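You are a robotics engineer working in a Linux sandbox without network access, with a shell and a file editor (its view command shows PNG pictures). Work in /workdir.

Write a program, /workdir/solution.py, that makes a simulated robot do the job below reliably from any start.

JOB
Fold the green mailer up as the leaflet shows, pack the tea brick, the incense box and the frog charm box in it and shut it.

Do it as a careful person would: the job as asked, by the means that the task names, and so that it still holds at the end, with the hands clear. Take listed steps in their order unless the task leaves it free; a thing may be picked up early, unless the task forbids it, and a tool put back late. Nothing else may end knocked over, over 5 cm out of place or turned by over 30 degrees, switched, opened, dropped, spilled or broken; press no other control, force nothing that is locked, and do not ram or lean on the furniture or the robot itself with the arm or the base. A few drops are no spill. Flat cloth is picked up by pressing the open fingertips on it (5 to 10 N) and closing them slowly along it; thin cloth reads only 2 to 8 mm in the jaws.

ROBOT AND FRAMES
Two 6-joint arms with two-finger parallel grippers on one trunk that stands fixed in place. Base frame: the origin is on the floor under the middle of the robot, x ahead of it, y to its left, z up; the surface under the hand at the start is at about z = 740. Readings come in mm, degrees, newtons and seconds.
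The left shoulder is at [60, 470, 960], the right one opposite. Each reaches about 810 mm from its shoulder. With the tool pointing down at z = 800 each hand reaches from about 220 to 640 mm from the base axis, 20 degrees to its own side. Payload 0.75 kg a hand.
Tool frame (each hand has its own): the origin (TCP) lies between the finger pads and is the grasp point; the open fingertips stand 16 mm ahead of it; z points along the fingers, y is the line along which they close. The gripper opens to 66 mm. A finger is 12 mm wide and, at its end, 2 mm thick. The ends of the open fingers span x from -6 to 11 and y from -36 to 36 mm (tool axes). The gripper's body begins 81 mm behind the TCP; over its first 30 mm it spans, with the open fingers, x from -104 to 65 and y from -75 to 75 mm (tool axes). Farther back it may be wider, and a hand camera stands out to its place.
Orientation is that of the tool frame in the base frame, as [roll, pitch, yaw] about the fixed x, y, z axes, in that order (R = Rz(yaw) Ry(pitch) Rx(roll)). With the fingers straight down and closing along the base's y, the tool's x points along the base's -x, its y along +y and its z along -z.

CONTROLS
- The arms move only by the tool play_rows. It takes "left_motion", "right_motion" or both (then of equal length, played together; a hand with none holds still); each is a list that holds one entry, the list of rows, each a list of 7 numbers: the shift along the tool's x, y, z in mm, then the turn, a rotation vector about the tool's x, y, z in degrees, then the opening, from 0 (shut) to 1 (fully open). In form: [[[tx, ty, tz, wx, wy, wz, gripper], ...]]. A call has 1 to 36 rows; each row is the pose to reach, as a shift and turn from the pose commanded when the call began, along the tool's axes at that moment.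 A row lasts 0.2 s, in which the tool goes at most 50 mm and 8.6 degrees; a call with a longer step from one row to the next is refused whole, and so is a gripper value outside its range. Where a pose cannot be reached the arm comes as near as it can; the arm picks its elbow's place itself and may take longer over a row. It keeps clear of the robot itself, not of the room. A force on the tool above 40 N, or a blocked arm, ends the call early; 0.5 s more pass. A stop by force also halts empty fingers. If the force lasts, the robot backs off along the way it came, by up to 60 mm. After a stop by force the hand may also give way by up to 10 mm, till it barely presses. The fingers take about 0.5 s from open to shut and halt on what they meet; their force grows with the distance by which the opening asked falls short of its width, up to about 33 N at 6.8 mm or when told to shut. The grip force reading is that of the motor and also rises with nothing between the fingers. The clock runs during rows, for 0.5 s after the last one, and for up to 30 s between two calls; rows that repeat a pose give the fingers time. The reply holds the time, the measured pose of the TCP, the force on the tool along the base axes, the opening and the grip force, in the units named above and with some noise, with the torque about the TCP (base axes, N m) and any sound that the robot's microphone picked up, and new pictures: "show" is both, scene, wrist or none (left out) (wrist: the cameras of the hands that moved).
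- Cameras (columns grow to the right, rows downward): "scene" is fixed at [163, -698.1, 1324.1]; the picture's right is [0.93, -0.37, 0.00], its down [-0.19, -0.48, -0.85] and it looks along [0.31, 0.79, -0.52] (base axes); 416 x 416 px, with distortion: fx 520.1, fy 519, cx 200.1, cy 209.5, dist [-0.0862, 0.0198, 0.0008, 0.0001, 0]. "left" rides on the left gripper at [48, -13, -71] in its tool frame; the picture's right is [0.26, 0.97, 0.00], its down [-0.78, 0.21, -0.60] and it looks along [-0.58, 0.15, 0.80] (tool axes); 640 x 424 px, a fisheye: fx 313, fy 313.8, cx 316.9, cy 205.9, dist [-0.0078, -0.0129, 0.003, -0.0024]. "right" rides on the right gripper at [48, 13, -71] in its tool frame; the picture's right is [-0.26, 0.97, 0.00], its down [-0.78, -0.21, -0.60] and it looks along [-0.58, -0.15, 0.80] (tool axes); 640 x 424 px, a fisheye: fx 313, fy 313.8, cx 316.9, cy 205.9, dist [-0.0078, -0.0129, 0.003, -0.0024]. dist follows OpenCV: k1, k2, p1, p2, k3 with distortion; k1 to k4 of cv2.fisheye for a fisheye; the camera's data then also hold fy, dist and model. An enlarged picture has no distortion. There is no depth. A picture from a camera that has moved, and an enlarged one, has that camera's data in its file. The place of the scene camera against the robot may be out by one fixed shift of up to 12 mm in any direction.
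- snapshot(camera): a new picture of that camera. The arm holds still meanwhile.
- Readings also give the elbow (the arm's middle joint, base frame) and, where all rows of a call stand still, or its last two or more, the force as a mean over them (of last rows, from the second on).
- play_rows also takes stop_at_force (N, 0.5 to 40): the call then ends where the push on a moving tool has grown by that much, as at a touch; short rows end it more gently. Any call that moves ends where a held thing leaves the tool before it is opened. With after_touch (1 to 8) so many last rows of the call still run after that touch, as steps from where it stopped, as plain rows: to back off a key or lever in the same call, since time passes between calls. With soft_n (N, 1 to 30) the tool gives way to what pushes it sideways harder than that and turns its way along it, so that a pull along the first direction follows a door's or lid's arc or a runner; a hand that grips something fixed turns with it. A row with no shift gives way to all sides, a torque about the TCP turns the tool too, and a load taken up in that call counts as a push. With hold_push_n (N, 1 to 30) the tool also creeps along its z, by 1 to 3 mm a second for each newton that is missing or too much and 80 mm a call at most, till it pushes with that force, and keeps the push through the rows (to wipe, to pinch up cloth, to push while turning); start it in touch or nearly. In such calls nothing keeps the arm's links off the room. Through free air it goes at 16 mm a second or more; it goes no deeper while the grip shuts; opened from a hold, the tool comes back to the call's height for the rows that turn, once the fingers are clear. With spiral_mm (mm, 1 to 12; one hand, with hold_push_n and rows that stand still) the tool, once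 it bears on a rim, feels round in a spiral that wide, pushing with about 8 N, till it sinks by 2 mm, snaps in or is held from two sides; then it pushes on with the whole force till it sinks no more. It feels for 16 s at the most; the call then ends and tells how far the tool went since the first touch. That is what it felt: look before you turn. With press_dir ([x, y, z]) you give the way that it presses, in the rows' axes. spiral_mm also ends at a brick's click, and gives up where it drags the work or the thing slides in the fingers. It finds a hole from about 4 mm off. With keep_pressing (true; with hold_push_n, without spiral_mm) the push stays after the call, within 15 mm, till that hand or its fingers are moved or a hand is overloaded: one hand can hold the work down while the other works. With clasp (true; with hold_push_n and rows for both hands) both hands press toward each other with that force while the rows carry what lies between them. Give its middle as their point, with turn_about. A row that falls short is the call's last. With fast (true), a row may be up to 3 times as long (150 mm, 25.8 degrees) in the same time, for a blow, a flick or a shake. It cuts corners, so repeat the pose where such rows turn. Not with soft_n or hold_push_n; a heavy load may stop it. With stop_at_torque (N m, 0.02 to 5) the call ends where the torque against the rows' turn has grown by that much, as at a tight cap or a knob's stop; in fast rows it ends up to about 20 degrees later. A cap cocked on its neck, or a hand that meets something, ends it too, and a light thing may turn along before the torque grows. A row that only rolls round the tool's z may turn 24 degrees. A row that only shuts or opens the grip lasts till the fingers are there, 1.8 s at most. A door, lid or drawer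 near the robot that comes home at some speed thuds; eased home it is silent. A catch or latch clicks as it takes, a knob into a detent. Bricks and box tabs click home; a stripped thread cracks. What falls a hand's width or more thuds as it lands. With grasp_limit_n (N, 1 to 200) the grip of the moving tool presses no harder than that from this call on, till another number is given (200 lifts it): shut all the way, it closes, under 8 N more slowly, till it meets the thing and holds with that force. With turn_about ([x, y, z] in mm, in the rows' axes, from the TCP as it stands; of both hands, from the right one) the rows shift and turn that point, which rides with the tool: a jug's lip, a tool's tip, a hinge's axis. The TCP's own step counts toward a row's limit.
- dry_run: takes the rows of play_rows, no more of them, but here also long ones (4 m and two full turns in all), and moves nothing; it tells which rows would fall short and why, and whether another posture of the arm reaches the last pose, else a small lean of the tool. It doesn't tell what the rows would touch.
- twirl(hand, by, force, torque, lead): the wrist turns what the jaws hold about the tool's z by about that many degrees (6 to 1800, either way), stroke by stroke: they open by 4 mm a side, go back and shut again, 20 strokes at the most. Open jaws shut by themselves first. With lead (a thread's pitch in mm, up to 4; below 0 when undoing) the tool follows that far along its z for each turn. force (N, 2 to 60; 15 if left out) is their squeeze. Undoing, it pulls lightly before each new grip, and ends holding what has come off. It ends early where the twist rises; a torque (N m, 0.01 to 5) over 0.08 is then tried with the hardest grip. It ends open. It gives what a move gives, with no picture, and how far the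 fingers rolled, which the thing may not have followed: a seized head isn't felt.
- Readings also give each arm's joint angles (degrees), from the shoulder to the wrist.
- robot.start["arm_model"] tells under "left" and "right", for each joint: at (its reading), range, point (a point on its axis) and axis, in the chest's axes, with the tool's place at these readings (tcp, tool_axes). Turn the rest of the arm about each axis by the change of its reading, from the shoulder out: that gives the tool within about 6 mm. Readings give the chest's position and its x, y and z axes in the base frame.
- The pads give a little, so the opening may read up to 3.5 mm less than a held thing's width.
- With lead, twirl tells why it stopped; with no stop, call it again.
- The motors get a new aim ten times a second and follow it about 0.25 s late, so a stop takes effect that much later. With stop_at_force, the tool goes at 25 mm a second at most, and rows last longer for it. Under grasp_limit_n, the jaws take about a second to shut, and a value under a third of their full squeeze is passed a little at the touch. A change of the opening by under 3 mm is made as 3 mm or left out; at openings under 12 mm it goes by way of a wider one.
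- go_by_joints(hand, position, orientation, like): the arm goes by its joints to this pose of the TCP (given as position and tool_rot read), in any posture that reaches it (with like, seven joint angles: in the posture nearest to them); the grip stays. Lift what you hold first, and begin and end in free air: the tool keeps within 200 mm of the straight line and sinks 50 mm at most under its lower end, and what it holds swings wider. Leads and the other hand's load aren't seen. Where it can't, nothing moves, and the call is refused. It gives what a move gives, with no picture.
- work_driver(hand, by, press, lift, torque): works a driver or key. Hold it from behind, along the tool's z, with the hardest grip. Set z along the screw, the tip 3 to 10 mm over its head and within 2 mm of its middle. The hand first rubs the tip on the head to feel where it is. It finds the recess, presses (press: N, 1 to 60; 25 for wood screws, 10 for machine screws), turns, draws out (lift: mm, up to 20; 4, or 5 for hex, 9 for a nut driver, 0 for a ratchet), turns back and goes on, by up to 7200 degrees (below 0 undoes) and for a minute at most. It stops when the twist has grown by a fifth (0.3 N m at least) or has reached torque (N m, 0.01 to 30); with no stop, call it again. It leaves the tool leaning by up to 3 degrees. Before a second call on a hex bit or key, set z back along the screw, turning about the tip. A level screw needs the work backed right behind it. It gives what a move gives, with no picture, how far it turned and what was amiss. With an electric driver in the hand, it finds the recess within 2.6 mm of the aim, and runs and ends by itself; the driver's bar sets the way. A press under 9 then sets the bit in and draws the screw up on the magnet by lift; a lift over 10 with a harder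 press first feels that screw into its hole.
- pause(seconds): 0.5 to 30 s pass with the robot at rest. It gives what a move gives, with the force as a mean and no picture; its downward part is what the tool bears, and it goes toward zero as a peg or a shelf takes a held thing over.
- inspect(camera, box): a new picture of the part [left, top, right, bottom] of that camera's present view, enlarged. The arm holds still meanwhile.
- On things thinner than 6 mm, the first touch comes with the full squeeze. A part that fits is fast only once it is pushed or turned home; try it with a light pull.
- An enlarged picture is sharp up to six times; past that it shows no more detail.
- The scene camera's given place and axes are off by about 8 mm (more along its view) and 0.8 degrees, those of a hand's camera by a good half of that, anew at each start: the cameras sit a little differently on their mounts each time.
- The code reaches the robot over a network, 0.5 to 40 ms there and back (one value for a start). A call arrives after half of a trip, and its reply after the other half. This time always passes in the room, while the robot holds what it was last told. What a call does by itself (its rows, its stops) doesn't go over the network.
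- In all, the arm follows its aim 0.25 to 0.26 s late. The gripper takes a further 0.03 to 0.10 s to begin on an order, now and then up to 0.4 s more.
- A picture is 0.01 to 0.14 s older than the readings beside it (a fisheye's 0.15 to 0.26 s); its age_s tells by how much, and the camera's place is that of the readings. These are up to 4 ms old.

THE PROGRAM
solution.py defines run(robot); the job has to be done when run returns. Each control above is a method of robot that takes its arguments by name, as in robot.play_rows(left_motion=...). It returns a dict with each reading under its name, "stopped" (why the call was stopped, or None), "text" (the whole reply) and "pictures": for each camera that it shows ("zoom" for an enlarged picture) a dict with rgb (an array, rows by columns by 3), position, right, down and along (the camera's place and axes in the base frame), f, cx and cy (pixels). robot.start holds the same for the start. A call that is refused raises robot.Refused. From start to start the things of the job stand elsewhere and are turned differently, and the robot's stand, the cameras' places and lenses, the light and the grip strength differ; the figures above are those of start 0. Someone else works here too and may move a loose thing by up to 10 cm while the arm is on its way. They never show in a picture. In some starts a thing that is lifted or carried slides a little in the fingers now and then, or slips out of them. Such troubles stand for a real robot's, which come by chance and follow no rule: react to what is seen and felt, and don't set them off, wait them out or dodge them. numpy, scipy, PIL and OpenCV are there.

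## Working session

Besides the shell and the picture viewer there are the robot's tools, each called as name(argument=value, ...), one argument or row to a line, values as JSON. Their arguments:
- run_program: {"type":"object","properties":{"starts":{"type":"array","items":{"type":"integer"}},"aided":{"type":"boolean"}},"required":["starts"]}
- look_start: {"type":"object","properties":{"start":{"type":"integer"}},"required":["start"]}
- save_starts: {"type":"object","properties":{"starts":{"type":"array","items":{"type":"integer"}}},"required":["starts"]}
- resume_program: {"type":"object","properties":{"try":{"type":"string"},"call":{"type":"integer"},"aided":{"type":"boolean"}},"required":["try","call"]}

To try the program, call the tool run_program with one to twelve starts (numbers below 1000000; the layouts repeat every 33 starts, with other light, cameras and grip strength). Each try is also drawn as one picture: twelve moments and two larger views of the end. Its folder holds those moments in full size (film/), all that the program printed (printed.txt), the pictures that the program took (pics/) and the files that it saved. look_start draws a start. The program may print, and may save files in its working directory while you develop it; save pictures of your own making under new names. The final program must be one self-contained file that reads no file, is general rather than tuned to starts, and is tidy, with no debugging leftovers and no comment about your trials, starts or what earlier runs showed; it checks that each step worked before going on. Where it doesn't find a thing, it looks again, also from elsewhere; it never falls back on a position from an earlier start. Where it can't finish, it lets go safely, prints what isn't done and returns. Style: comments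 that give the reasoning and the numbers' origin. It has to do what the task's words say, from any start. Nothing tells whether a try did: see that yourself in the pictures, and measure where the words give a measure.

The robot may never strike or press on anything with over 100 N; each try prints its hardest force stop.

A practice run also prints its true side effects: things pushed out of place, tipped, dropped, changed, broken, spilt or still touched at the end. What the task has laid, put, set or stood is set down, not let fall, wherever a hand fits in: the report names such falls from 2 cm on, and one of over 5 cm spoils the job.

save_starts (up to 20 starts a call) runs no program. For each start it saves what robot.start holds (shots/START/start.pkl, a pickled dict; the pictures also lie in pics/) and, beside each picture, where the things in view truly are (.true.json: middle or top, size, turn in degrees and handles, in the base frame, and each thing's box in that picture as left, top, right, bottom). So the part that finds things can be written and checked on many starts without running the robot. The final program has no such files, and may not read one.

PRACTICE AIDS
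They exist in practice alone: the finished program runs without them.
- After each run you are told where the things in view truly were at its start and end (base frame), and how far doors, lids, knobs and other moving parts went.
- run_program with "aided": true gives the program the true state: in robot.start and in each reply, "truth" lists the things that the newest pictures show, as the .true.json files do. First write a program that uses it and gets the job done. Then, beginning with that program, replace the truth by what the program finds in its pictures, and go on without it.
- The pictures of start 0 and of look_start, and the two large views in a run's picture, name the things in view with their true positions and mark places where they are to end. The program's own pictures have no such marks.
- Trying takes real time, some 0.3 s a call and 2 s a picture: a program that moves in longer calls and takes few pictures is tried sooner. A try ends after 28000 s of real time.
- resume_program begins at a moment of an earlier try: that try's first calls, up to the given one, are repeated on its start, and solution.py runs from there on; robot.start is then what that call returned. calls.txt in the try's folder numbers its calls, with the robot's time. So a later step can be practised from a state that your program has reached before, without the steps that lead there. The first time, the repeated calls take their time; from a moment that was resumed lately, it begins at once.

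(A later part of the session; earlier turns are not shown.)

```bash
cd /workdir/src; cat j_plan.py k_look.py z_dev.py t1.py t2.py t3.py mk.sh dry.py
```

```text
    # -- The steps in their order

    def recover(self):
        """After a step has gone wrong: whatever is carried is set down, and both hands back off."""
        for arm in self.arms.values():
            try:
                if arm.load and arm.gap > 20:
                    self.put_back(arm)
                arm.load = None
                if not np.allclose(arm.goal, self.WATCH, atol=3):
                    self.let_go(arm)
            except Trouble:
                self.anchor(arm)
        self.hands_off()

    def put_back(self, arm):
        """Lowers the item that the arm carries to the table, or to the mailer's floor if it is over that."""
        pose = self.aim(arm)
        if abs(pose.at[0]) < 100 and 45 < abs(pose.at[1]) < 150:
            pose = pose.moved(Y * (170 * np.sign(pose.at[1]) - pose.at[1]))
        self.go(arm, pose, pose.moved((CARD + 5 - pose.at[2]) * UP), speed=6)
        self.release(arm, 5)

    def achieve(self, what, *stages, tries=3, look=None):
        """Works through the stages (action, test), looking after each action which is the last whose test holds.
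        An action is told how often it has been tried."""
        tried = [0] * len(stages)
        while True:
            (look or self.locate)()
            stage = max((k + 1 for k, (_, test) in enumerate(stages) if test()), default=0)
            self.report_stage(what, stage, tried)
            if stage == len(stages):
                return
            if tried[stage] == tries:
                raise Trouble(what)
            try:
                if not look:
                    self.keep_in_place(1 if tried[stage] else 2.2)
                stages[stage][0](tried[stage])
            except Trouble as trouble:
                self.report_trouble(trouble)
                self.recover()
                if look:
                    self.locate()
                    self.find_items()
            tried[stage] += 1

    def bent_by(self, angle, *creases):
        return lambda: self.fold(*creases) >= angle

    def place_blank(self, x, y, yaw):
        side, self.station = self.side, None
        try:
            self.achieve('sliding the mailer into place',
                         (lambda _: self.slide(x, y, yaw), lambda: self.astray(x, y, yaw) < 1), tries=5)
        except Trouble:
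            if self.astray(x, y, yaw) > 4:
                raise
        finally:
            self.station = x, y, yaw
            self.face(side)

    def astray(self, x, y, yaw):
        return max(norm(self.mailer.origin - (x, y, TABLE)) / 8, abs(wrap(self.mailer.yaw - yaw)) / 3)

    def keep_in_place(self, limit):
        """The strokes leave the arms little to spare, so a mailer that has strayed is brought back."""
        if self.station and self.astray(*self.station) > limit:
            self.place_blank(*self.station)

    def make_room(self):
        """The blank is laid aslant, so that both its ends are in reach, and what lies in the way is set aside. If there
        is no place for that yet, there is one once the blank has moved."""
        def bother(slant):
            needed = self.needed_room(slant)
            return abs(wrap(slant[2] - self.mailer.yaw)) / 25 + sum(
                1 if self.free_places(item, needed) else 4 for item in self.items if self.is_in_the_way(item, needed))
        slant = min(SLANT_PLACES, key=bother)
        for _ in range(2):
            needed = self.needed_room(slant)
            for item in self.items:
                self.achieve(f'setting the {item.name} aside', (lambda _: self.set_aside(item, needed), lambda: not (
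                    self.is_in_the_way(item, needed) and self.free_places(item, needed))), look=lambda: None)
            if self.astray(*slant) < 1:
                break
            self.place_blank(*slant)
            self.find_items()
        self.station = slant

    def raise_walls(self):
        """A crease keeps only half of its bend, so each wall is bent nearly flat onto the base."""
        near = -1 if self.mailer.yaw > 0 else 1
        self.face(near)
        self.achieve('lifting the front wall', (lambda n: self.scoop(FRONT_FLAP, 50, [(22, 35)], 12 + 1.5 * n),
                                                self.bent_by(12, 'front')), tries=6)
        self.mark('front1')
        self.face(-near)
        on_lid, on_side = [(160, -10), (150, -10), (140, -10), (140, -45), (126, -10)], [(0, -145), (0, -152)]
        self.achieve('raising the back wall',
                     (lambda n: self.scoop(TUCK_FLAP, 50, on_lid, 10 + 3 * n), self.bent_by(12, 'tuck')),
                     (lambda _: self.lift_by(TUCK_FLAP, 'back', 0, 120, [on_lid, on_side], -12), self.bent_by(40, 'back')),
                     (lambda _: self.raise_back(), self.bent_by(74, 'back')), tries=4)
        self.mark('back')
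        self.place_blank(*SQUARE_PLACE)
        self.mark('square')
        self.achieve('raising the front wall', (lambda _: self.raise_front(), self.bent_by(74, 'front')))

    def fold_ears(self):
        for side, wall in itertools.product((1, -1), ('back', 'front')):
            self.face(side)
            self.achieve('folding the ears in', (lambda _: self.fold_ear(wall, 170), self.bent_by(78, (wall + ' ear', 1))))
        self.mark('ears')

    def make_sides(self):
        self.achieve('standing the back wall up', (lambda n: self.stand_back_wall((-1, 1)[n % 2]), self.bent_by(81, 'back')))
        for side in (1, -1):
            self.face(side)
            self.achieve('raising the side walls and rolling them in',
                         (lambda n: self.scoop(INNER_FLAP, 66, [(12, 10), (6, 0), (6, -20), (0, -20)], 10 + 2 * n),
                          self.bent_by(15, *SIDE_CREASES[1:])),
                         (lambda _: self.lift_by(Flap(SIDE_CREASES[1:], ('inner', 1), (-10, INNER_END)), ('side', 1), 7, 70,
                                                 [BASE_POINTS] * 2, 0), self.bent_by(18, ('side', 1))),
                         (lambda n: self.roll_side(n == 3), lambda: ('side', self.side) not in self.creases), tries=4)
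            self.mark(f'side{side}')
        self.hands_off()

    def is_inside(self, item):
        return np.abs(self.local(item)[0][:2] / (WALL, EAR)).max() < 1

    def pack(self):
        """The two long boxes go to the ends of the floor, but leave 13 mm there for the lid's wings. The small one goes
        between them, or else on top of them."""
        self.locate()
        self.find_items()
        faces, first = [], -np.sign(self.items[0].at[1])
        for item, end in zip(self.items, (first, -first, 0)):
            y = end * (66.5 - item.size[1] / 2) if end else np.mean(faces)
            height = 0 if end else 8 if np.ptp(faces) > item.size[1] + 3 else 17
            self.achieve(f'packing the {item.name}', (lambda _: self.put_in(item, y, height), lambda: self.is_inside(item)),
                         look=lambda: None)
            self.packed.append(item)
            faces.append(self.local(item)[0][1] - end * item.size[1] / 2)
        self.things.clear()

    def close_lid(self):
        self.face(1)
        self.achieve('folding the tuck flap', (lambda n: self.fold_tuck(112 + 8 * n), self.bent_by(45, 'tuck')))
        self.mark('tuck')
        for side in (1, -1):
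            self.face(side)
            self.achieve('folding the wings', (lambda n: self.fold_wing(171 + n), self.bent_by(86, ('wing', 1))))
        self.mark('wings')
        self.face(1)
        self.achieve('shutting the lid', (lambda _: self.shut(), self.bent_by(85, 'lid')))

    # -- Looking

    def picture(self, arm):
        _, q, picture = self.photo(arm)
        return arm.camera(picture, q)

    def watch(self, arm):
        picture = shifted(self.picture(arm), arm.watch_error)
        picture['votes'][arm.other_green & (picture['votes'] > 0)] = 0
        return picture

    def locate(self, *pictures):
        """The free hands step back and look where the mailer is and how it is folded. If they can make no sense of
        what they see, a hand that holds it lets go and looks too."""
        free = [arm for arm in self.arms.values() if not (arm.push.any() or arm.load)]
        for arm in free:
            self.stand_back(arm)
        if not self.stirred:
            return
        guesses = [self.mailer, *self.earlier]
        self.mailer, misfit = track_mailer([*map(self.watch, free), *pictures], guesses, self.creases)
        self.earlier, self.stirred = [], False
        self.report_look(guesses, misfit, len(free), len(pictures))
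        if misfit > 1000 and any(arm.push.any() for arm in self.arms.values()):
            self.earlier = guesses
            self.hands_off()
            self.locate()

    def sees(self, item, picture, around, reach, least=.58):
        """Whether the item shows in the picture, noting where. Other things on the table match by 0.5 at the most."""
        worth, at, yaw = find_item(picture, item, around, reach)
        self.report_item(item, worth, at, yaw, least)
        if worth > least:
            item.at, item.yaw = at, yaw
            self.things[item.name] = item.cloud()
        return worth > least

    def find_items(self):
        """Each hand looks over its half of the table, from one place after another while an item is missing."""
        missing = [item for item in self.items if item not in self.packed]
        for q, arm in itertools.product(self.SEARCH + [self.WATCH] + self.SURVEY[:2], self.arms.values()):
            if missing:
                self.stand_back(self.arms[-arm.sign])
                self.swing(arm, vec(*q), 1)
                picture = self.picture(arm)
                missing = [item for item in missing if not self.sees(item, picture, (450, 200 * arm.sign, TABLE), 270)]
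        self.hands_off()
        for item in missing:
            if not (self.locked and self.look_inside(item, CARD)):
                raise Trouble(f'the {item.name} is not to be seen')

    def look_at(self, item, arm):
        """A hand that is over the item looks at it, and around it as far as someone may have moved it."""
        return self.sees(item, self.picture(arm), item.at, 120)

    def look_inside(self, item, height):
        """A hand looks down into the mailer. Glare may hide part of an item, but nothing else there is like it."""
        arm = self.arms[1]
        self.hands_off()
        self.face(1)
        self.approach(arm, [Pose((-20, 0, 125), upright(180, -self.LEAN), 1)])
        found = self.sees(item, self.picture(arm), self.mailer.origin + height * UP, 80, .42)
        self.stand_back(arm)
        return found



import pickle, time, traceback
from PIL import Image
np.set_printoptions(precision=1, suppress=True, linewidth=200)
TRUE={'front wall':'front','back wall':'back','lid':'lid','tuck flap':'tuck'}
for _w,_s in(('left',1),('right',-1)):
    for _a,_b in(('front ear','front ear'),('back ear','back ear'),('lid wing','wing'),('outer wall','side'),('wall top','top'),('inner wall','inner')): TRUE[f'{_w} {_a}']=(_b,_s)
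ZOOM=()
def short(k): return k if isinstance(k,str) else ''.join(w[0] for w in k[0].split()).upper()+'-+'[k[1]>0]
def fm(v,k=0): return ' '.join(f'%.{k}f'%x for x in v)
class Dev(Job):
    def __init__(s,robot):
        super().__init__(robot); s.log=[]; s.T={}; s.n=0; s.k=0; s.off=np.zeros(3); s.t=0
        if 'STATE' in globals():
            st=min(map(pickle.loads,STATE),key=lambda st:sum(norm(a.q-st['arms'][k]['q'])+norm(a.shoulder-st['arms'][k]['shoulder'])+100*abs(st['rest'].get('t',0)-robot.start['time']) for k,a in s.arms.items()))
            for k,a in s.arms.items(): a.__dict__.update(st['arms'][k])
            s.__dict__.update(st['rest']); s.mailer=Mailer(*st['mailer']); s.face(s.side); s.stirred=True
            for i,v in zip(s.items,st.get('items',[])): i.at,i.yaw=v
            s.packed=[i for i in s.items if i.name in st.get('packed',[])]
        s.note(robot.start,'start')
    def say(s,*w):
        with open('trace.txt','a') as f: print(s.n,*[round(x,1) if isinstance(x,float) else x for x in w],file=f)
    def mark(s,name):
        m=s.mailer
        st={'arms':{k:a.__dict__ for k,a in s.arms.items()},'mailer':(m.x,m.y,m.yaw,m.folds),'rest':{k:v for k,v in s.__dict__.items() if k not in('robot','arms','own','other','mailer','log','items','earlier','packed')},'packed':[i.name for i in s.packed],'items':[(i.at,i.yaw) for i in s.items]}
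        pickle.dump(st,open(f'state_{name}.pkl','wb')); open('marks.txt','a').write(f'{name} {s.n}\n'); s.say('== mark',name,'t',s.t)
    def note(s,r,control):
        for t in r.get('truth') or []: s.T[t['name'].replace('green mailer ','')]=dict(t,n=s.n)
        m=s.mailer; s.t=r.get('time',s.t)
        s.log.append(dict(r,control=control,n=s.n,side=s.side,off=s.off,mailer=m and (m.x,m.y,m.yaw,dict(m.folds)),items=[(i.at,i.yaw) for i in s.items],arm={k:dict(q=a.q,goal=a.goal,gap=a.gap,errors=a.errors,grip=a.grip,sent=a.sent,push=a.push) for k,a in s.arms.items()}))
    def call(s,control,**kw):
        try: r=super().call(control,**kw)
        except s.robot.Refused as e: s.n+=1; s.say('! refused',control,str(e)[:200]); raise
        s.n+=1; s.note(r,control)
        odd=[l for l in r['text'].split('\n') if not l.startswith(('left_','right_','chest','time')) and 'joints allow' not in l and 'stops so far' not in l and l.strip()]
        if odd and control=='play_rows': s.say('!',str(odd)[:250])
        return r
    def true_place(s):
        t=s.T['green mailer']; A=[(0,0)]; B=[t['centre'][:2]]
        for n,xy in(('front wall',(-50.5,0)),('back wall',(50.5,0)),('left outer wall',(0,88.3)),('right outer wall',(0,-88.3))):
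            if n in s.T and s.T[n]['n']==t['n']: A.append(xy); B.append(s.T[n]['pivot'][:2])
        A=np.array(A,float);B=np.array(B,float)
        return least_squares(lambda x:np.r_[(A@rz(x[2])[:2,:2].T+x[:2]-B).ravel(),wrap(x[2]-t['yaw']-90)],[*B[0],wrap(t['yaw']+90)]).x
    def true_folds(s,age=99999): return {k:s.T[n]['now'] for n,k in TRUE.items() if n in s.T and s.T[n]['n']>=s.n-age}
    def tie(s):
        if not s.T: return
        p=s.true_place(); m=s.mailer; d=m.yaw-p[2]; s.off=np.r_[vec(m.x,m.y)-rz(d)[:2,:2]@p[:2],d]; s.say('tie',p,s.off)
    def truth(s):
        p=s.true_place(); xy=rz(s.off[2])[:2,:2]@p[:2]+s.off[:2]; return Mailer(*xy,p[2]+s.off[2],{**s.mailer.folds,**s.true_folds(2)})
    def report_look(s,guesses,misfit,n,extra):
        m=s.mailer; s.log[-1]['look']=dict(watch={k:(a.watch_error,a.other_green) for k,a in s.arms.items()},n=n,extra=extra,guesses=[(g.x,g.y,g.yaw,g.folds) for g in guesses],est=(m.x,m.y,m.yaw,m.folds),creases=list(s.creases),misfit=misfit)
        g=guesses[0]; new=[f'{short(k)}={m.folds[k]:.0f}' for k in CREASES if any(abs(x.folds[k]-m.folds[k])>4 for x in guesses)]
        if not s.T: return s.say('look',n,extra,'mis',misfit,'m',fm((m.x,m.y,m.yaw),1),*new)
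        t=s.truth(); s.log[-1]['look']['true']=(t.x,t.y,t.yaw,t.folds); d=vec(m.x-t.x,m.y-t.y,m.yaw-t.yaw)
        bad=[f'{short(k)}={t.folds[k]:.0f}{m.folds[k]-t.folds[k]:+.0f}' for k in s.creases if abs(m.folds[k]-t.folds[k])>(18 if k[0] in('top','inner') or t.folds[k]<0 else 7)]
        s.say('LOOK' if bad or misfit>80 or np.abs(d).max()>3.5 else 'look',n,extra,'mis',misfit,'d',fm(d,1),*new,*(['WRONG']+bad if bad else []))
    def report_item(s,item,worth,at,yaw,least):
        t=s.T.get(item.name); w=['item',item.name[:3],'w %.2f'%worth,'ok' if worth>least else 'no',fm(at[:2]),'%.0f'%yaw]
        if t: w+=['d',fm(at[:2]-rz(s.off[2])[:2,:2]@t['centre'][:2]-s.off[:2],1),'%.0f'%wrap(yaw-t['yaw']-s.off[2])]
        if worth>least or least<.5 or item.at is not None and norm(at-item.at)<130: s.say(*w)
    def peek(s,tag=''):
        if not s.T: return
        if tag in ZOOM: s.zoom(s.own,None)
        t=s.T['green mailer']; F=s.frame.T; a=s.own; o=s.other; p=s.true_place()
        s.say('  ',tag,'at',fm(s.where(a).at),'miss',fm(s.where(a).at-s.aim(a).at,1),'F',fm(F@a.force),'gap',a.gap,'| oF',fm(F@o.force),'| m',fm((*p,t['tilt']),1),s.changes())
    def zoom(s,a,point,half=60):
        tcp,R=a.pose(a.q); p=s.mailer.origin+s.frame@(s.where(a).at if point is None else point)
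        cam=dict(position=tcp+R@vec(48,-13*a.sign,-71),right=R@vec(.26*a.sign,.97,0),down=R@vec(-.78,.21*a.sign,-.6),along=R@vec(-.58,.15*a.sign,.8),f=313,cx=317,cy=206,model='fisheye',dist=[0,0,0,0])
        u,v=np.clip(project(cam,p)[0],(half,half),(640-half,424-half)); s.call('inspect',camera=a.name,box=[int(u-half),int(v-half),int(u+half),int(v+half)])
    def peek_arm(s,a,tag):
        if not s.T: return
        p=s.true_place()
        its=[f"{i.name[:3]} {fm(rz(-p[2])@(vec(*t['centre'])-vec(*p[:2],TABLE)))} {wrap(2*(t['yaw']-p[2]))/2:.0f}/{t['tilt']}" for i in s.items for t in[s.T[i.name]] if t['n']==s.n]
        s.say('  ',tag,'at',fm(s.where(a).at),'miss',fm(s.where(a).at-s.aim(a).at,1),'F',fm(s.frame.T@a.force),'gap',a.gap,'| m',fm(p,1),*its)
    def changes(s):
        seen=s.__dict__.setdefault('seen',{}); new={k:v for k,v in s.true_folds().items() if abs(v-seen.get(k,0))>1.5}; seen.update(new)
        return ' '.join(f'{short(k)}={v:.0f}' for k,v in new.items())
    def report(s,*w): s.say('    ',*w)
    def report_stage(s,what,stage,tried):
        m=s.mailer; s.say('#',what,s.side,'stage',stage,tried,'m',fm((m.x,m.y,m.yaw)),s.changes())
    def report_trouble(s,e): s.say('TROUBLE',repr(e)[:200],[f'{f.name}:{f.lineno}' for f in traceback.extract_tb(e.__traceback__)][1:7])
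    def save(s):
        pickle.dump(s.log,open('log.pkl','wb'))
def run(robot):
    b=Dev(robot)
    try: trial(b); print('END',b.n,b.t)
    except Exception as e:
        b.report_trouble(e); print('FAIL',b.n,repr(e)[:200]); b.save(); b.recover()
    finally: b.save()
def trial(b):
    b.survey(); b.tie(); b.find_items()
    b.mark('cal')
    for step in(b.make_room,b.raise_walls,b.fold_ears,b.make_sides,b.pack,b.close_lid):
        step(); b.mark(step.__name__)
def trial(b):
    if not b.T and 'STATE' not in globals():
        b.mailer=Mailer(*SQUARE_PLACE,{'front':70,'back':76,'lid':0,'tuck':15,**{(w+' ear',s):92 for w in('front','back') for s in(1,-1)}}); b.station=SQUARE_PLACE
    for step in(b.make_sides,b.pack,b.close_lid)[:3 if b.T else 1]:
        step(); b.mark(step.__name__)
def trial(b):
    if not b.T:
        b.mailer=b.mailer.changed({'front':70,'back':85,'lid':0,'tuck':15,**{(w+' ear',s):90 for w in('front','back') for s in(1,-1)},('side',1):33,('top',1):2,('inner',1):31}); b.station=SQUARE_PLACE
        if b.mailer.yaw==Dry(22).mailer.yaw: b.mailer=Mailer(*SQUARE_PLACE,b.mailer.folds)
    b.stirred=True; b.locate(); b.report_stage('roll',0,0); b.roll_side(); b.locate(); b.report_stage('rolled',0,0)
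#!/bin/bash
# [ST="088_start25@382 088_start5@side1"] mk.sh trial.py embeds those states;  mk.sh alone builds the final program
cd /workdir/src; cat [a-s]_*.py > ../solution.py
if [ -n "$1" ]; then
  if [ -n "$ST" ]; then python3 - >> ../solution.py <<PY
import glob,sys,os,pickle
out=[]
for spec in '$ST'.split():
    d,name=spec.split('@'); d='/workdir/runs/'+d; marks=[l.split() for l in open(d+'/marks.txt')]
    n=int(name if name.isdigit() else dict(marks)[name]); f=f'{d}/at_{n}.pkl'
    if not os.path.exists(f):
        st=pickle.load(open(d+'/state_%s.pkl'%[m for m,c in marks if int(c)<=n][-1],'rb'))
        e=[x for x in pickle.load(open(d+'/log.pkl','rb')) if x['n']==n][0]
        if name.isdigit():
            for k in(1,-1): st['arms'][k].update(e['arm'][k])
            st['mailer']=e['mailer']; st['rest'].update(n=n,side=e['side'],seen={},t=e.get('time',0))
        pickle.dump(st,open(f,'wb'))
    out.append(open(f,'rb').read()); print(spec,n,file=sys.stderr)
print('STATE=',out)
PY
  fi
  cat z_dev.py "$@" >> ../solution.py
fi
python3 -m py_compile ../solution.py
# [L=layout] dry.py trial.py : runs a trial without the robot, printing margins per move
import pickle,glob,sys,time,os
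open('/workdir/tmp/all%d.py'%os.getpid(),'w').write(src:=''.join(open(f).read() for f in sorted(glob.glob('/workdir/src/[a-s]_*.py'))+['/workdir/src/z_dev.py']+sys.argv[1:2]))
os.rename('/workdir/tmp/all%d.py'%os.getpid(),'/workdir/tmp/all.py')
exec(compile(src,'/workdir/tmp/all.py','exec'))
LAY=pickle.load(open('/workdir/tmp/lay.pkl','rb')); V=int(os.environ.get('V',1))
class Fake:
    start=pickle.load(open('/workdir/shots/14/start.pkl','rb'))
    class Refused(Exception): pass
class Dry(Dev):
    def __init__(s,L):
        super().__init__(Fake); s.T={}; s.lay=LAY[L]; t=s.lay['green mailer']; s.mailer=Mailer(*t['centre'][:2],wrap(t['yaw']+90)); s.acc={}; s.rows=0
        if 'M' in os.environ: s.mailer=Mailer(*eval(os.environ['M']))
        for a in s.arms.values(): a.goal=a.q=a.sent=s.PARK.copy()
    def call(s,c,**k):
        for a in s.arms.values():
            a.q=a.goal.copy(); a.force=-a.push; a.gap=a.grip*66 or (s.want if k.get('grasp_limit_n')==8 or a.load else 55 if k.get('grasp_limit_n',9)<=3 else 2)
        s.locked|={s.side} if s.own.push[2]<-20 and s.aim(s.own).at[2]>65 and s.fold(('side',1))>85 else set(); s.t+=.5+.2*max([len(v[0]) for n,v in k.items() if n.endswith('motion')]+[0]); s.n+=1
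        return {'stopped':None,'text':''}
    def photo(s,a): pass
    def by_joints(s,a,q): a.goal=a.q=a.sent=q.copy()
    def play(s,tr,**o):
        for a,rows in tr.items():
            ot=s.arms[-a.sign]; O=hand_points(*ot.pose(ot.goal),ot.grip)
            for q,g,_ in rows:
                p,R=a.pose(q); P=hand_points(p,R,g)
                v=[a.ease(q),deck_distance(P),hand_distance(p,R,g,O) if len(tr)==1 else 60,P[-len(BODY_POINTS):,2].min()-TABLE,leaflet_distance(P),np.abs(P[P[:,2]<TABLE+45,1]).max(initial=0)*-1]
                s.acc[a.name]=np.minimum(s.acc.get(a.name,[999]*6),v)
        super().play(tr,**o)
    def say(s,*w):
        if V or w[0] in('TROUBLE',) or str(w[1:2])=="('aside',)": print(*[round(x,1) if isinstance(x,float) else x for x in w])
    def report_stage(s,what,stage,tried):
        if s.acc: s.say('      ease/deck/hand/table/leaf/low y',*[f"{h} {v.round().astype(int)}" for h,v in s.acc.items()]); s.acc={}
        s.say('#',what,s.side,stage,tried,'t',s.t)
    def peek(s,tag=''):
        if V>1: s.report_stage(tag,'','')
    def picture(s,a): pass
    def watch(s,a): pass
    def report_look(s,*a): pass
    def mark(s,n): pass
    def sees(s,i,*a):
        if i.at is None: s.true_item(i)
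        s.want=i.size[1]; s.things[i.name]=i.cloud(); return True
    def drag(s,i): a=i.at; super().drag(i); print('drag',i.name,fm(i.at[:2]-a[:2]))
    def true_item(s,i):
        t=s.lay[i.name]; i.at,i.yaw=vec(*t['centre'][:2],TABLE),t['yaw']; s.things[i.name]=i.cloud()
    def tie(s): pass
    def survey(s): pass
track_mailer=lambda p,g,c:(g[0],0)
for L in eval(os.environ.get('L','22')+','):
    t=time.time(); b=Dry(L)
    try: trial(b); r='ok'
    except Trouble as e: b.report_trouble(e); r='FAIL'
    print('layout',L,r,'cpu %.0f'%(time.time()-t),'sim %.0f'%b.t,'calls',b.n,flush=True)
```

```bash
cd /workdir/src; sed -n 1,250p g_fold.py
```

```text
    # -- Helpers for all steps. Panels are named as for the left side: 1 is the own side, -1 the other.

    def key(self, name):
        return name if isinstance(name, str) else (name[0], name[1] * self.side)

    def fold(self, *names):
        return sum(self.mailer.folds[self.key(name)] for name in names)

    def shaped(self, shape):
        return self.mailer.changed({self.key(name): fold for name, fold in shape.items()})

    def expect(self, shape):
        self.mailer, self.earlier = self.shaped(shape), [self.mailer, *self.earlier]

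    def placed(self, name, changes=()):
        return folded({**{panel: self.fold(panel) for panel in PANELS}, **dict(changes)})[name]

    def spot(self, name, point, changes=()):
        """Where a point of the flat blank's panel is, with the given creases changed."""
        axes, shift = self.placed(name, changes)
        return axes @ point + shift

    def riding(self, name, pose, changes=()):
        """A pose given against the flat blank's panel, carried along with it."""
        axes, shift = self.placed(name, changes)
        return Pose(axes @ pose.at + shift, axes @ pose.axes, pose.grip, axes @ pose.push)

    def standing(self, without=()):
        """Points on whatever stands up from the table, save the named panels and items."""
        cloud = np.vstack([self.mailer.cloud([self.key(name) for name in without]),
                           *(points for name, points in self.things.items() if name not in without)])
        return cloud[cloud[:, 2] > TABLE + 8]

    def is_free(self, arm, stroke, need=6):
        """Whether the arm can make the stroke at ease, and without touching anything that stands."""
        ease, rows = self.rehearse(arm, stroke)
        cloud = self.obstacles(arm)
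        cloud = cloud[cloud[:, 2] > TABLE + 8]
        return ease > 15 and all(hand_distance(*arm.pose(q), grip, cloud) > need for q, grip, _ in rows)

    def clearance(self, arm, stroke, cloud, avoid=np.zeros((0, 3))):
        """The least room in a stroke: at the joints, from deck, leaflet and table, from the cloud, and from the
        space that the other hand needs. Each is counted so that 15 is just enough."""
        room, rows = self.rehearse(arm, stroke)
        if room < 16:
            return room - 100
        for q, grip, _ in rows[::2]:
            at = arm.pose(q)
            points = hand_points(*at, grip)
            room = min(room, deck_distance(points) + 5, leaflet_distance(points) + 30,
                       points[-len(BODY_POINTS):, 2].min() - TABLE + 10,
                       hand_distance(*at, grip, cloud) + 12, hand_distance(*at, grip, avoid) - 8)
        return room

    def ranked(self, arm, strokes, without=PANELS, avoid=np.zeros((0, 3))):
        """The strokes {(look, lean aside, ...): parts}, those first that leave the arm most room. They may touch the
        panels in `without`."""
        cloud = self.standing(without)
        scores = {stance: min(self.clearance(arm, sum(parts, []), cloud, avoid), 32) - abs(stance[1]) / 5
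                  for stance, parts in strokes.items()}
        order = sorted(scores, key=scores.get, reverse=True)
        self.report('choose', order[0], scores[order[0]])
        return [strokes[stance] for stance in order if stance == order[0] or scores[stance] > 8]

    def lift_off(self, arm, step=None):
        """Takes the force off, then the hand away: back along its fingers, unless told otherwise."""
        pose = self.aim(arm).moved(push=NONE)
        step = -50 * pose.axes[:, 2] if step is None else step
        self.go(arm, pose)
        self.go(arm, pose.moved(step / 5), pose.moved(step), speed=10)

    def let_go(self, arm):
        held = self.aim(arm).moved(push=NONE)
        if arm.gap > 1:
            self.go(arm, held, held, *[held.moved(grip=max(arm.grip, .45))] * 3, grasp_limit_n=200)
        self.lift_off(arm)

    def stand_back(self, arm):
        self.swing(arm, vec(*self.WATCH), 1)

    def hands_off(self):
        for arm in self.arms.values():
            if arm.push.any():
                self.let_go(arm)
        for arm in self.arms.values():
            self.stand_back(arm)

    def press(self, arm, force):
        """Leans on what lies under the hand."""
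        arm.goal = arm.q.copy()
        self.play({arm: [(arm.goal, arm.grip, -k * force * UP) for k in (.5, 1)]})
        if abs(arm.force[2] - force) > 4:
            self.play({arm: [(arm.goal, arm.grip, arm.push + np.clip(arm.force[2] - force, -8, 8) * UP)]})
        self.report('press', (self.frame.T @ arm.force).round())

    def check_hold(self, *pictures):
        """A hand that takes hold drags the mailer a little; more than that means that it has missed."""
        was = self.mailer
        self.locate(*pictures)
        if not self.other.push.any() or norm(self.mailer.origin - was.origin) > 15 or abs(wrap(self.mailer.yaw - was.yaw)) > 8:
            raise Trouble('the mailer is not where it was')

    def pin(self, points, stroke, shapes=(), force=24, stay=False):
        """The other hand pins the mailer to the table, at one of the points where it is clear of the own hand's
        stroke and of the shapes that the card will take. Returns whether there was such a place."""
        card = np.vstack([self.standing(), *(self.shaped(shape).cloud() for shape in shapes)])
        spot = self.mailer.origin + self.frame @ vec(*points[0], CARD)[:3]
        card = card[(card[:, 2] > TABLE + 8) & (np.linalg.norm(card - spot, axis=1) > 14)]
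        hand, held = self.sweep(self.own, stroke), self.aim(self.other)
        if held.push.any() and any(norm(held.at[:2] - point[:2]) < 12 for point in points):
            if hand_distance(*self.to_base(held), 0, card) > 6 and hand_distance(*self.to_base(held), 0, hand) > 22:
                return True
        for pose in self.free_poses(self.other, points, hand, card)[:40]:
            for arm in self.arms.values():
                if arm.push.any():
                    self.let_go(arm)
            if not stay:
                self.stand_back(self.own)
            down = [pose.moved(-height * pose.axes[:, 2]) for height in (50, 12, 0)]
            if self.is_free(self.other, down[:2], 1):
                self.report('pin', pose.at, pose.axes[:, 2], hand_distance(*self.to_base(pose), 0, card))
                self.approach(self.other, down)
                self.go(self.other, down[1], speed=10)
                self.go(self.other, down[2], speed=2)
                self.press(self.other, force)
                if not stay:
                    self.check_hold()
                return True
        return False

    def prepare(self, strokes, points, shapes=(), without=PANELS, force=24, pinned=None):
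        """Takes the best of the own hand's strokes for which the other can pin the mailer (during its first `pinned`
        parts, or all), and goes to its start. Returns its parts."""
        for parts in self.ranked(self.own, strokes, without)[:5]:
            if self.pin(points, sum(parts[:pinned], []), shapes, force):
                self.approach(self.own, sum(parts, []))
                return parts
        raise Trouble('no place to hold the mailer')

    def slide(self, x, y, yaw):
        """Both hands press on the blank and slide it to a new place."""
        self.hands_off()
        self.face(1)
        step, spin = self.frame.T @ (vec(x, y, TABLE) - self.mailer.origin), wrap(yaw - self.mailer.yaw)
        shares = np.r_[0, steps(0, 1, 1 / max(norm(step) / 8, abs(spin) / 2.5, 1))]
        flat, strokes = self.fold('back') < 5, []
        for arm in (self.own, self.other):
            if flat:
                places = [(along, 115, CARD) for along in (0, 40, 85, 170)]
            elif arm.sign in self.locked:
                places = [(0, 85, 70)]
            else:
                rise = np.cumsum([0] + [self.fold((name, arm.sign)) for name, _ in SIDE_CREASES])
                places = [(0, out, CARD) for out, creases in ((175, 3), (148, 1), (125, 1), (50, 0), (10, 0)) if rise[creases] < 5]
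            options, cloud = [], self.obstacles(arm)
            cloud = cloud[cloud[:, 2] > TABLE + 8]
            for (along, out, height), look, lean, ahead in itertools.product(places, range(0, 360, 30), (0, 12, 24), (0, -12)):
                axes = upright(look, ahead, lean * arm.sign)
                stroke = [Pose(rz(spin * k) @ vec(along, out * arm.sign, height + 1) + step * k,
                               rz(-self.mailer.yaw if flat else spin * k) @ axes) for k in shares]
                moments = [self.to_base(stroke[k]) for k in (0, len(stroke) // 2, -1)]
                room = min(28, *(max(map(arm.ease, arm.postures(*at)), default=0) for at in moments))
                if room > 15:
                    # The blank may overhang the table's near edge, so it is pressed only where it is sure to lie.
                    room = min(room, hand_distance(*moments[0], 0, cloud[cloud[:, 2] > TABLE + height]) + 12,
                               *(min(deck_distance(hand_points(*at, 0)), at[0][0] - TABLE_EDGE + 5) for at in moments))
                if room > 15:
                    options.append((room - along / 100 + out / 100 + flat * lean / 10, stroke))
            for _, stroke in sorted(options, key=lambda option: -option[0]):
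                path = [stroke[0].moved(-60 * stroke[0].axes[:, 2]), *stroke]
                if self.rehearse(arm, path)[0] > 15 and self.is_free(arm, [path[0], path[1].moved(8 * UP)], 3):
                    break
            else:
                raise Trouble('the blank lies out of reach')
            self.report('slide', stroke[0].at, stroke[0].axes[:, 2])
            strokes.append(stroke)
            self.approach(arm, path)
        self.go_both(*([s[0].moved(-9 * s[0].axes[:, 2])] for s in strokes), speed=10)
        self.go_both(*([s[0].moved(-2 * UP), s[0].moved(push=-13 * UP)] for s in strokes), speed=2)
        # The table's friction would hold the soft arms back: it is fed forward.
        self.go_both(*([b.moved(push=arm.push + 5 * (b.at - a.at) / max(norm(b.at - a.at), 1)) for a, b in zip(s, s[1:])]
                       for s, arm in zip(strokes, self.arms.values())))
        self.peek('slid')
        self.go_both(*([s[-1].moved(push=-6 * UP), s[-1], s[-1], s[-1].moved(-60 * s[-1].axes[:, 2])] for s in strokes), speed=8)
        self.expect({'x': x, 'y': y, 'yaw': yaw})

    # -- Raising panels that lie flat

    def rim(self, flap, angle, height=0.):
        """The flap's edge, on its outer face, with the creases bent by `angle` in all."""
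        return self.spot(flap.panel, vec(*flap.edge, height), dict.fromkeys(flap.creases, angle / len(flap.creases)))

    def scoop(self, flap, top, hold, preload):
        """Lifts a flap that lies flat. One finger is set on the table beside its cut edge, and the jaws press it
        against that edge with a limited force, so that friction carries the edge up."""
        arm, way, first = self.own, flap.way, max(self.fold(*flap.creases), 0)

        def rise(angle):
            return self.rim(flap, angle, CARD / 2) - self.rim(flap, first, CARD / 2)

        beside = self.rim(flap, first) * (1, 1, 0) + 7 * way
        path = [60 * UP, NONE, rise(top / 2), rise(top), rise(top) + 40 * UP]
        stroke, = self.prepare({stance: [[finger_at(beside + step, flap.tool(stance, 10), -way) for step in path]]
                                for stance in STANCES}, hold)
        self.go(arm, stroke[1].moved(12 * UP), speed=10)
        self.go(arm, stroke[1].moved(-UP), speed=2)
        self.press(arm, 8)
        # The leaning jaw climbs as it closes, and would slip off the top of the edge: it is kept pressed down.
        holder, start = self.aim(self.other), self.aim(arm).moved(grip=0)
        touch = min(3, .4 * preload)
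        self.go(arm, *[start.moved(push=-10 * UP - touch * way * k) for k in (0, 0, 0, .5, 1, 1, 1)], grasp_limit_n=touch)
        if arm.gap < 30:
            raise Trouble('the finger missed the edge')
        start = start.moved(-(66 - arm.gap) / 2 * sin(10) * UP)
        # The table holds the blank with only a quarter of the holder's force, so the holder pushes back.
        self.go(self.other, holder.moved(push=holder.push + .6 * preload * way))
        self.go(arm, *[start.moved(push=-10 * UP - preload * way * k) for k in (.5, .75, 1, 1)], grasp_limit_n=.5 * preload)
        self.peek('loaded')
        lever = norm(rise(first + 60))
        angles = first + np.cumsum(np.minimum(np.arange(60) / 2, 4)) * 57.3 / lever  # a gentle start, then 4 mm a row
        self.go(arm, *(start.moved(rise(a), push=min((a - first) / 4, preload / 5) * flap.along(a + 90) - preload * flap.along(.6 * a))
                       for a in [*angles[angles < top], top]))
        self.peek('up')
        self.go_both([self.aim(arm).moved(push=NONE, grip=1)] * 3, [holder])
        self.go(arm, stroke[-1], speed=10, grasp_limit_n=200)
        self.expect(dict.fromkeys(flap.creases, set_after(top) / len(flap.creases)))

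    def behind(self, flap, look, angle, lean, depth, grip):
        """A finger behind the flap, its tip `depth` past the edge. Till the flap leans away from the finger, its
        edge bears on the finger's face: the pad, or with the jaws shut the flank, which tapers by 25 degrees."""
        face = 90 - lean + (0 if grip else 25)
        tip = self.rim(flap, angle) - depth * flap.along(max(face, angle))
        tip[2] = max(tip[2], 6)
        return finger_at(tip, flap.tool(look, lean), -flap.way, grip)

    def cam(self, flap, stance, angles, leans, depth, grip):
        """Poses that take a raised flap through the angles by its edge. `leans` pairs angles with the hand's lean."""
        poses = [self.behind(flap, stance, a, np.interp(a, *leans), depth, grip) for a in angles]
        start = poses[0].moved(11 * flap.way)
        return [start.moved(50 * UP + 14 * flap.way), start, *poses]

    def arc(self, flap, stance, keys, grip=0):
        """Poses of a fingertip on a flap's outer face, through keys of distance from the crease, angle and lean."""
        crease = PANELS[flap.creases[0]][2]
        hinge = vec(*flap.edge, CARD / 2) * (1 - np.abs(flap.way)) + crease * flap.way
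        keys = np.array(keys, float)
        keys = [keys[0]] + [a + k * (b - a) for a, b in zip(keys, keys[1:]) for k in steps(0, 1, 5 / max(abs(b - a)[1], 5))]
        return [finger_at(hinge + radius * flap.along(angle) + 2.5 * flap.along(angle - 90), flap.tool(stance, lean),
                          -flap.way, grip) for radius, angle, lean in keys]
```

```bash
cd /workdir/src; sed -n 251,484p g_fold.py
```

```text
    def push_over(self, flap, hold, stances, stroke_for, forces=()):
        """Bends a wall over with the stroke, in the stance that suits it best, pressing it down before the way back."""
        there, back = self.prepare({stance: stroke_for(stance) for stance in stances}, hold,
                                   [dict.fromkeys(flap.creases, a) for a in steps(0, 165 if forces else 90, 15)])
        self.go(self.own, *there, speed=12)
        self.peek('there')
        for force in forces:
            self.go(self.own, *[there[-1].moved(push=-k * force * UP) for k in (.8, 1, 1)])
            self.peek(force)
        self.go(self.own, *back, speed=12)
        self.expect(dict.fromkeys(flap.creases, 85))

    def lift_by(self, flap, crease, give, top, holds, last_lean):
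        """Pinches a raised flap and pulls the panels that it hangs on up by it, about `crease`. That gives by some
        degrees already while the flap is stood up."""
        arm, first = self.own, self.fold(*flap.creases) - 10
        shares = np.maximum([self.fold(name) for name in flap.creases], 1)
        angles = [self.fold(crease) + give, *steps(self.fold(crease) + give, top, 5)]
        leans = np.interp(angles, (0, top / 2, top), (10, 5, last_lean))
        shapes = [{crease: a, **dict(zip(flap.creases, (90 - lean - a) * shares / shares.sum()))} for a, lean in zip(angles, leans)]
        grasp = vec(*flap.edge, CARD / 2) - 24 * flap.way

        def strokes(stance):
            grab = self.cam(flap, stance, [first, *steps(first, 80, 4)], [(30, 80), (22, 10)], 24, .7)
            return grab, [Pose(self.spot(flap.panel, grasp, shape), flap.tool(stance, lean)) for shape, lean in zip(shapes, leans)]
        grab, pull = self.prepare({stance: strokes(stance) for stance in STANCES}, holds[0], pinned=1)
        self.go(arm, *grab[1:], speed=10)
        self.peek('cam')
        self.go(arm, *[finger_at(pull[0].at + 1.5 * flap.way, pull[0].axes, -flap.way, g) for g in (.6, .5, .4, .3, .2, .1, 0, 0)])
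        self.expect(shapes[0])
        self.peek('pinched')
        if not .8 < arm.gap < 6:
            raise Trouble('the flap is not in the jaws')
        if not self.pin(holds[1], pull, shapes[::3], stay=True):
            raise Trouble('no place to hold the mailer')
        self.go(arm, *pull, speed=12)
        self.peek('pulled')
        rest = pull[int(len(pull) * .6)]
        self.go(arm, *pull[:int(len(pull) * .6):-1], rest, rest.moved(grip=.8), rest.moved(grip=.8))
        self.go(arm, rest.moved(60 * UP, grip=.8))
        self.expect({**{name: shapes[0][name] / 2 for name in flap.creases}, crease: set_after(top)})

    # -- The front and back walls and their ears

    def raise_back(self):
        flap = Flap(['back'], 'back', (LID, -35))
        over = [(56, min(self.fold('back') - 5, 70), 62), (56, 75, 56), (56, 100, 35), (58, 135, 10), (59, 158, 0)]

        def stroke(stance):
            poses = self.arc(flap, stance, over)
            away = [poses[0].moved(vec(90, 0, 30)), poses[0].moved(vec(40, 0, 0))]
            return away + poses, poses[::-1] + away[::-1]
        self.push_over(flap, [(0, -145), (0, -152)], itertools.product((0, 45, -45, 90, -90, 112, -112), (0, 12, 24, 34)), stroke, (16, 23, 29))

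    def raise_front(self):
        flap = Flap(['front'], 'front', (-117.8, -55))
        first = self.fold('front') - 10

        def stroke(stance):
            leans = [(60, 110, 135, 165), (12, 18, 28, 35)]
            lift = self.cam(flap, stance, [first, *steps(first, first + 12, 2), *steps(first + 12, 100, 4)], leans, 14, 1)
            over = [(54, 104, 18), (57, 135, 28), (58, 158, 35)]
            back = self.arc(flap, stance, over[::-1] + [(54, 70, 18)], .45)
            return lift + self.arc(flap, stance, over, .45), back + [back[-1].moved(60 * UP)]
        self.push_over(flap, [(0, -145), (10, -152)], STANCES, stroke, (16, 23, 29))

    def fold_ear(self, wall, top):
        """Sweeps an ear in with the shut hand, which lies well over to pass under the lid's wing. The push ends low
        on the ear, where it has little leverage to bend the wall back."""
        arm, ear, way = self.own, (wall + ' ear', 1), PANELS[wall][1][0]
        first = min(self.fold(ear) - 25, -35)

        def stroke(look, leans, headings):
            poses = []
            for angle in [first, *steps(first, top, 6)]:
                shape = {ear: angle, wall: np.interp(angle, (-10, 50, 100, 150), (self.fold(wall), 85, 78, 68))}
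                point = vec(way * (WALL + np.interp(angle, (80, 140), (27, 15))), EAR + 33, -2)
                axes = upright(look, 0, np.interp(angle, (60, top), leans))
                poses.append(Pose(self.spot(ear, point, shape), rz(way * np.interp(angle, (0, 70, top), headings)) @ axes))
            leave = poses[:-int((top - 65) / 6):-1]
            return [poses[0].moved(-60 * poses[0].axes[:, 2]), *poses], leave + [leave[-1].moved(vec(0, 40, 40))]
        ends = {'back': [((55, 55), (-25, 5, 30)), ((55, 55), (-15, 10, 35))],
                'front': [((45, 35), (-8, 5, 25)), ((40, 25), (0, 15, 35))]}[wall]
        push, leave = self.prepare({(look, 0, *end): stroke(look, *end) for look in range(0, 360, 30) for end in ends},
                                   BASE_POINTS + [(0, -125)], without=['front', 'back', ear], force=19)
        self.go(arm, *push, speed=10)
        self.peek('in')
        self.go(arm, *leave)
        self.expect({ear: set_after(top), wall: min(self.fold(wall), 70)})

    def stand_back_wall(self, side):
        """Folding the ears has bent the back wall out again: a push on the lid's wing stands it up."""
        self.face(side)
        first = self.fold('back') - 12

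        def stroke(stance):
            axes = rz(-28) @ upright(stance[0], 0, 60 + stance[1] / 2)
            poses = [Pose(self.spot(('wing', 1), vec(WALL + 112, 116, -2), {'back': a}), axes) for a in [first, *steps(first, 96, 4)]]
            return [poses[0].moved(-50 * axes[:, 2]), *poses], [poses[-6], poses[-6].moved(-50 * axes[:, 2])]
        self.push_over(Flap(['back'], 'back', (LID, 0)), BASE_POINTS + [(0, -125)], itertools.product(range(0, 360, 30), ASIDE), stroke)

    # -- The side walls

    def hold_front(self, avoid, depth=17, force=10):
        """The other hand pinches the front wall, stands it upright and bears down on it, which holds the whole box."""
        arm, first = self.other, self.fold('front')

        def stroke(look, aside):
            # As far out as the finger's flank, which widens by 25 degrees, still misses the side wall.
            y = -74 - depth * sin(aside) / cos(aside) + (3 + .47 * depth / cos(aside)) / cos(aside)

            def at(angle, grip=0.):
                pose = Pose((-117.8 + depth, y, CARD / 2), ry(-90) @ upright(look, 0, aside), grip)
                return self.riding('front', pose, {'front': angle})
            enter = at(first, .45)
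            return [enter.moved(-45 * enter.axes[:, 2]), enter, at(first), at(first)], [at(a) for a in [first, *steps(first, 91, 3)]]
        strokes = {(look, 0, aside): stroke(look, aside) for look in (90, -90) for aside in (-25, -33, -40, -46)}
        enter, pull = self.ranked(arm, strokes, ['front'], avoid)[0]
        self.approach(arm, enter + pull)
        self.go(arm, *enter, speed=10)
        self.go(arm, *pull, *[pull[-1].moved(push=-force * UP)] * 2, speed=4)
        self.expect({'front': 91})
        self.peek('front held')
        self.check_hold()

    def over_side(self, y, z, lean, x, clear, force):
        """The inner finger's tip at (y, z), and the outer one at x, `clear` of the upright side wall or as wide as it
        goes."""
        axes = turn(-6 * Y) @ upright(180 + max(lean, 0), 0, lean)  # turned, or the wrist would meet its stop
        across, jaws = vec(0, SIDE + CARD / 2 + clear - y, 68 - z), axes[:, 1] * np.sign(axes[1, 1])
        gap = np.clip(max(across @ jaws, across[1] / jaws[1]), 0, 66)
        return finger_at(vec(x - gap * jaws[0], y, z), axes, Y, gap / 66, -force * Y)

    def on_top_fold(self, side, top, depth, lean, force, slant):
        """The shut hand's flank, `depth` from the tip, on the fold over the side wall. It pushes down along that
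        wall, or by `slant` further inward."""
        fold = self.spot(('top', 1), vec(-18, INNER, 0), zip(SIDE_CREASES, (side, top)))
        tip = fold - depth * vec(0, sin(lean), cos(lean)) + (1.5 + depth / 2) * vec(0, cos(lean), -sin(lean))
        axes = turn(-6 * Y) @ upright(180 + 1.3 * max(lean, 0), 0, lean)  # turned, or the wrist would meet its stop
        return Pose(tip, axes, 0, -force * vec(0, cos(side - slant), sin(side - slant)))

    def crease_stroke(self):
        """Of the two creases over a side wall, the one that gives first takes most of the bend, but the tab goes home
        only if both have been square. So the flank of the hand bears on the very fold between them: across the
        upright wall to crack the first crease, then along the leaning wall to iron it over."""
        side, top, inner = (self.fold(name) for name in SIDE_CREASES)
        iron = [(55, 80, 16, -28, 20, -4), (42, 100, 16, -31, 22, -8), (42, 100, 16, -31, 22, -8), (46, 60, 16, -25, 0, 0)]
        if top > 30:
            rise, iron = [self.on_top_fold(side - 5, top, 16, -25, 0, 0)], [(side, top, 16, -25, 0, 0), (side, 85, 16, -25, 22, 0), *iron[1:]]
        else:
            rise = through(self.on_top_fold, (side - 5, top, 14, 26, 0, 0), (65, 3, 16, 26, 0, 0), (90, 3, 18, 0, 2, 70))
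            iron = [(90, 3, 18, 0, 2, 70), (90, 22, 17, -10, 19, 70), (90, 45, 16, -22, 20, 62), (90, 40, 16, -22, 1, 62),
                    (62, 36, 16, -25, 0, 5), (61, 50, 16, -25, 14, 5), *iron]
        iron = through(self.on_top_fold, *iron)
        return [rise[0].moved(vec(0, 42, 75)), rise[0].moved(42 * Y), *rise], iron + [iron[-1].moved(vec(0, 25, 15)), iron[-1].moved(vec(0, 25, 60))]

    def roll_stroke(self):
        """The open hand sweeps in above the ears till its outer finger has the side wall upright; only then can the inner
        wall pass the ears. The inner finger takes it round, low down, or the tab would jam on the floor."""
        sweep = through(self.over_side, (148, 77, 26, -26, 150, 0), (90, 77, 26, -26, 90, 0), (60, 77, 31, -26, 30, 0),
                        (42, 77, 31, -26, 3, 2), (42, 77, 31, -26, -1.5, 5))
        keys = [(-6, 39, 31, -26, 5), (10, 41, 14, -26, 5), (26, 44, -3, -24, 3), (45, 50, -5, -15, 1), (75, 59, -5, -6, 0),
                (88, 59, -5, -4, 0)]
        arc = [(81.5 - 2.5 * sin(a) - reach * cos(a), 69 + 2.5 * cos(a) - reach * sin(a), lean, x, -1.5, force)
               for a, reach, lean, x, force in keys]
        return [sweep[0].moved(60 * UP), *sweep], through(self.over_side, *arc)

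    def stays_rolled(self):
        """A side wall that has sprung back is seen edge on from the watch posture, so the hand also looks down from
        where it is. What is rolled in cannot be seen, but only that keeps the side wall upright."""
        rolled = dict(zip(SIDE_CREASES, (90, 90, 90)))
        self.expect(dict(zip(SIDE_CREASES, (50, 50, 60))))
        self.expect(rolled)
        self.earlier = self.earlier[:1]
        self.check_hold(self.picture(self.own))
        if self.fold(('side', 1)) > 75:
            self.mailer = self.shaped(rolled)
            return True
        self.locked.discard(self.side)
        return False

    def roll_over(self):
        """Rolls the inner wall over, squeezes it to the side wall and presses both down."""
        arm, (rise, iron), (sweep, arc), holder = self.own, self.crease_stroke(), self.roll_stroke(), self.aim(self.other)
        self.approach(arm, rise + iron + sweep + arc)
        self.go(arm, *rise, speed=10)
        for part, tag in ((iron, 'ironed'), (sweep, 'stood'), (arc[:9], 'rolled'), (arc[9:], 'over')):
            rows = self.track(arm, part, 15)
            back = [(self.other.goal, 0, self.frame @ holder.push - .75 * push * (1, 1, 0)) for _, _, push in rows]
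            self.play({arm: rows, self.other: back})
            self.peek(tag)
        clamp = Pose((-2, 85, 14), turn(-6 * Y) @ upright(180))
        self.go(arm, arc[-1].moved(grip=0), arc[-1].moved(grip=0), clamp, clamp)
        for squeeze, forces in ((10, (10, 18, 24, 24)), (19, (12, 22, 29, 29))):
            if self.side not in self.locked:
                self.go(arm, clamp, clamp, *(clamp.moved(push=-force * UP) for force in forces), grasp_limit_n=squeeze)
                self.peek('down')
                self.go(arm, clamp, clamp)
        self.go(arm, *(clamp.moved(grip=grip) for grip in (.2, .3, .4, .5, .5)), grasp_limit_n=200)
        self.lift_off(arm, 90 * UP)

    def press_home(self):
        """Presses on top of the rolled wall till its tab clicks."""
        arm, top = self.own, Pose((0, 83, 70), turn(-12 * Y) @ upright(180, 0, 8))
        self.approach(arm, [top.moved(40 * UP), top])
        self.go(arm, top.moved(10 * UP))
        self.go(arm, top, speed=2)
        for force in (12, 21, 27):
            self.go(arm, *[top.moved(push=-force * UP)] * 2)
            self.peek(force)
            if force > 20 and self.side in self.locked:
                break
        self.lift_off(arm)

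    def roll_side(self, last_try):
        if not self.other.push.any() or self.aim(self.other).at[2] < 30:
            self.hands_off()
            self.locate()
            stroke = sum(self.crease_stroke() + self.roll_stroke(), [])
            self.hold_front(self.sweep(self.own, stroke + [stroke[-1].moved(90 * UP, grip=.5)]), force=14)
        if self.fold(('side', 1)) < 75:
            self.locked.discard(self.side)
            self.roll_over()
            if not self.stays_rolled():
                return
        self.press_home()
        # A wall that stays through press after press is home, even if its click went unheard.
        if self.stays_rolled() and (self.side in self.locked or last_try):
            hidden = [*SIDE_CREASES, ('front ear', 1), ('back ear', 1)]
            self.mailer = self.shaped(dict.fromkeys([*hidden, 'front', 'back'], 90))
            self.creases = [name for name in self.creases if name not in map(self.key, hidden)]
            self.locked.add(self.side)
            self.let_go(self.other)
```

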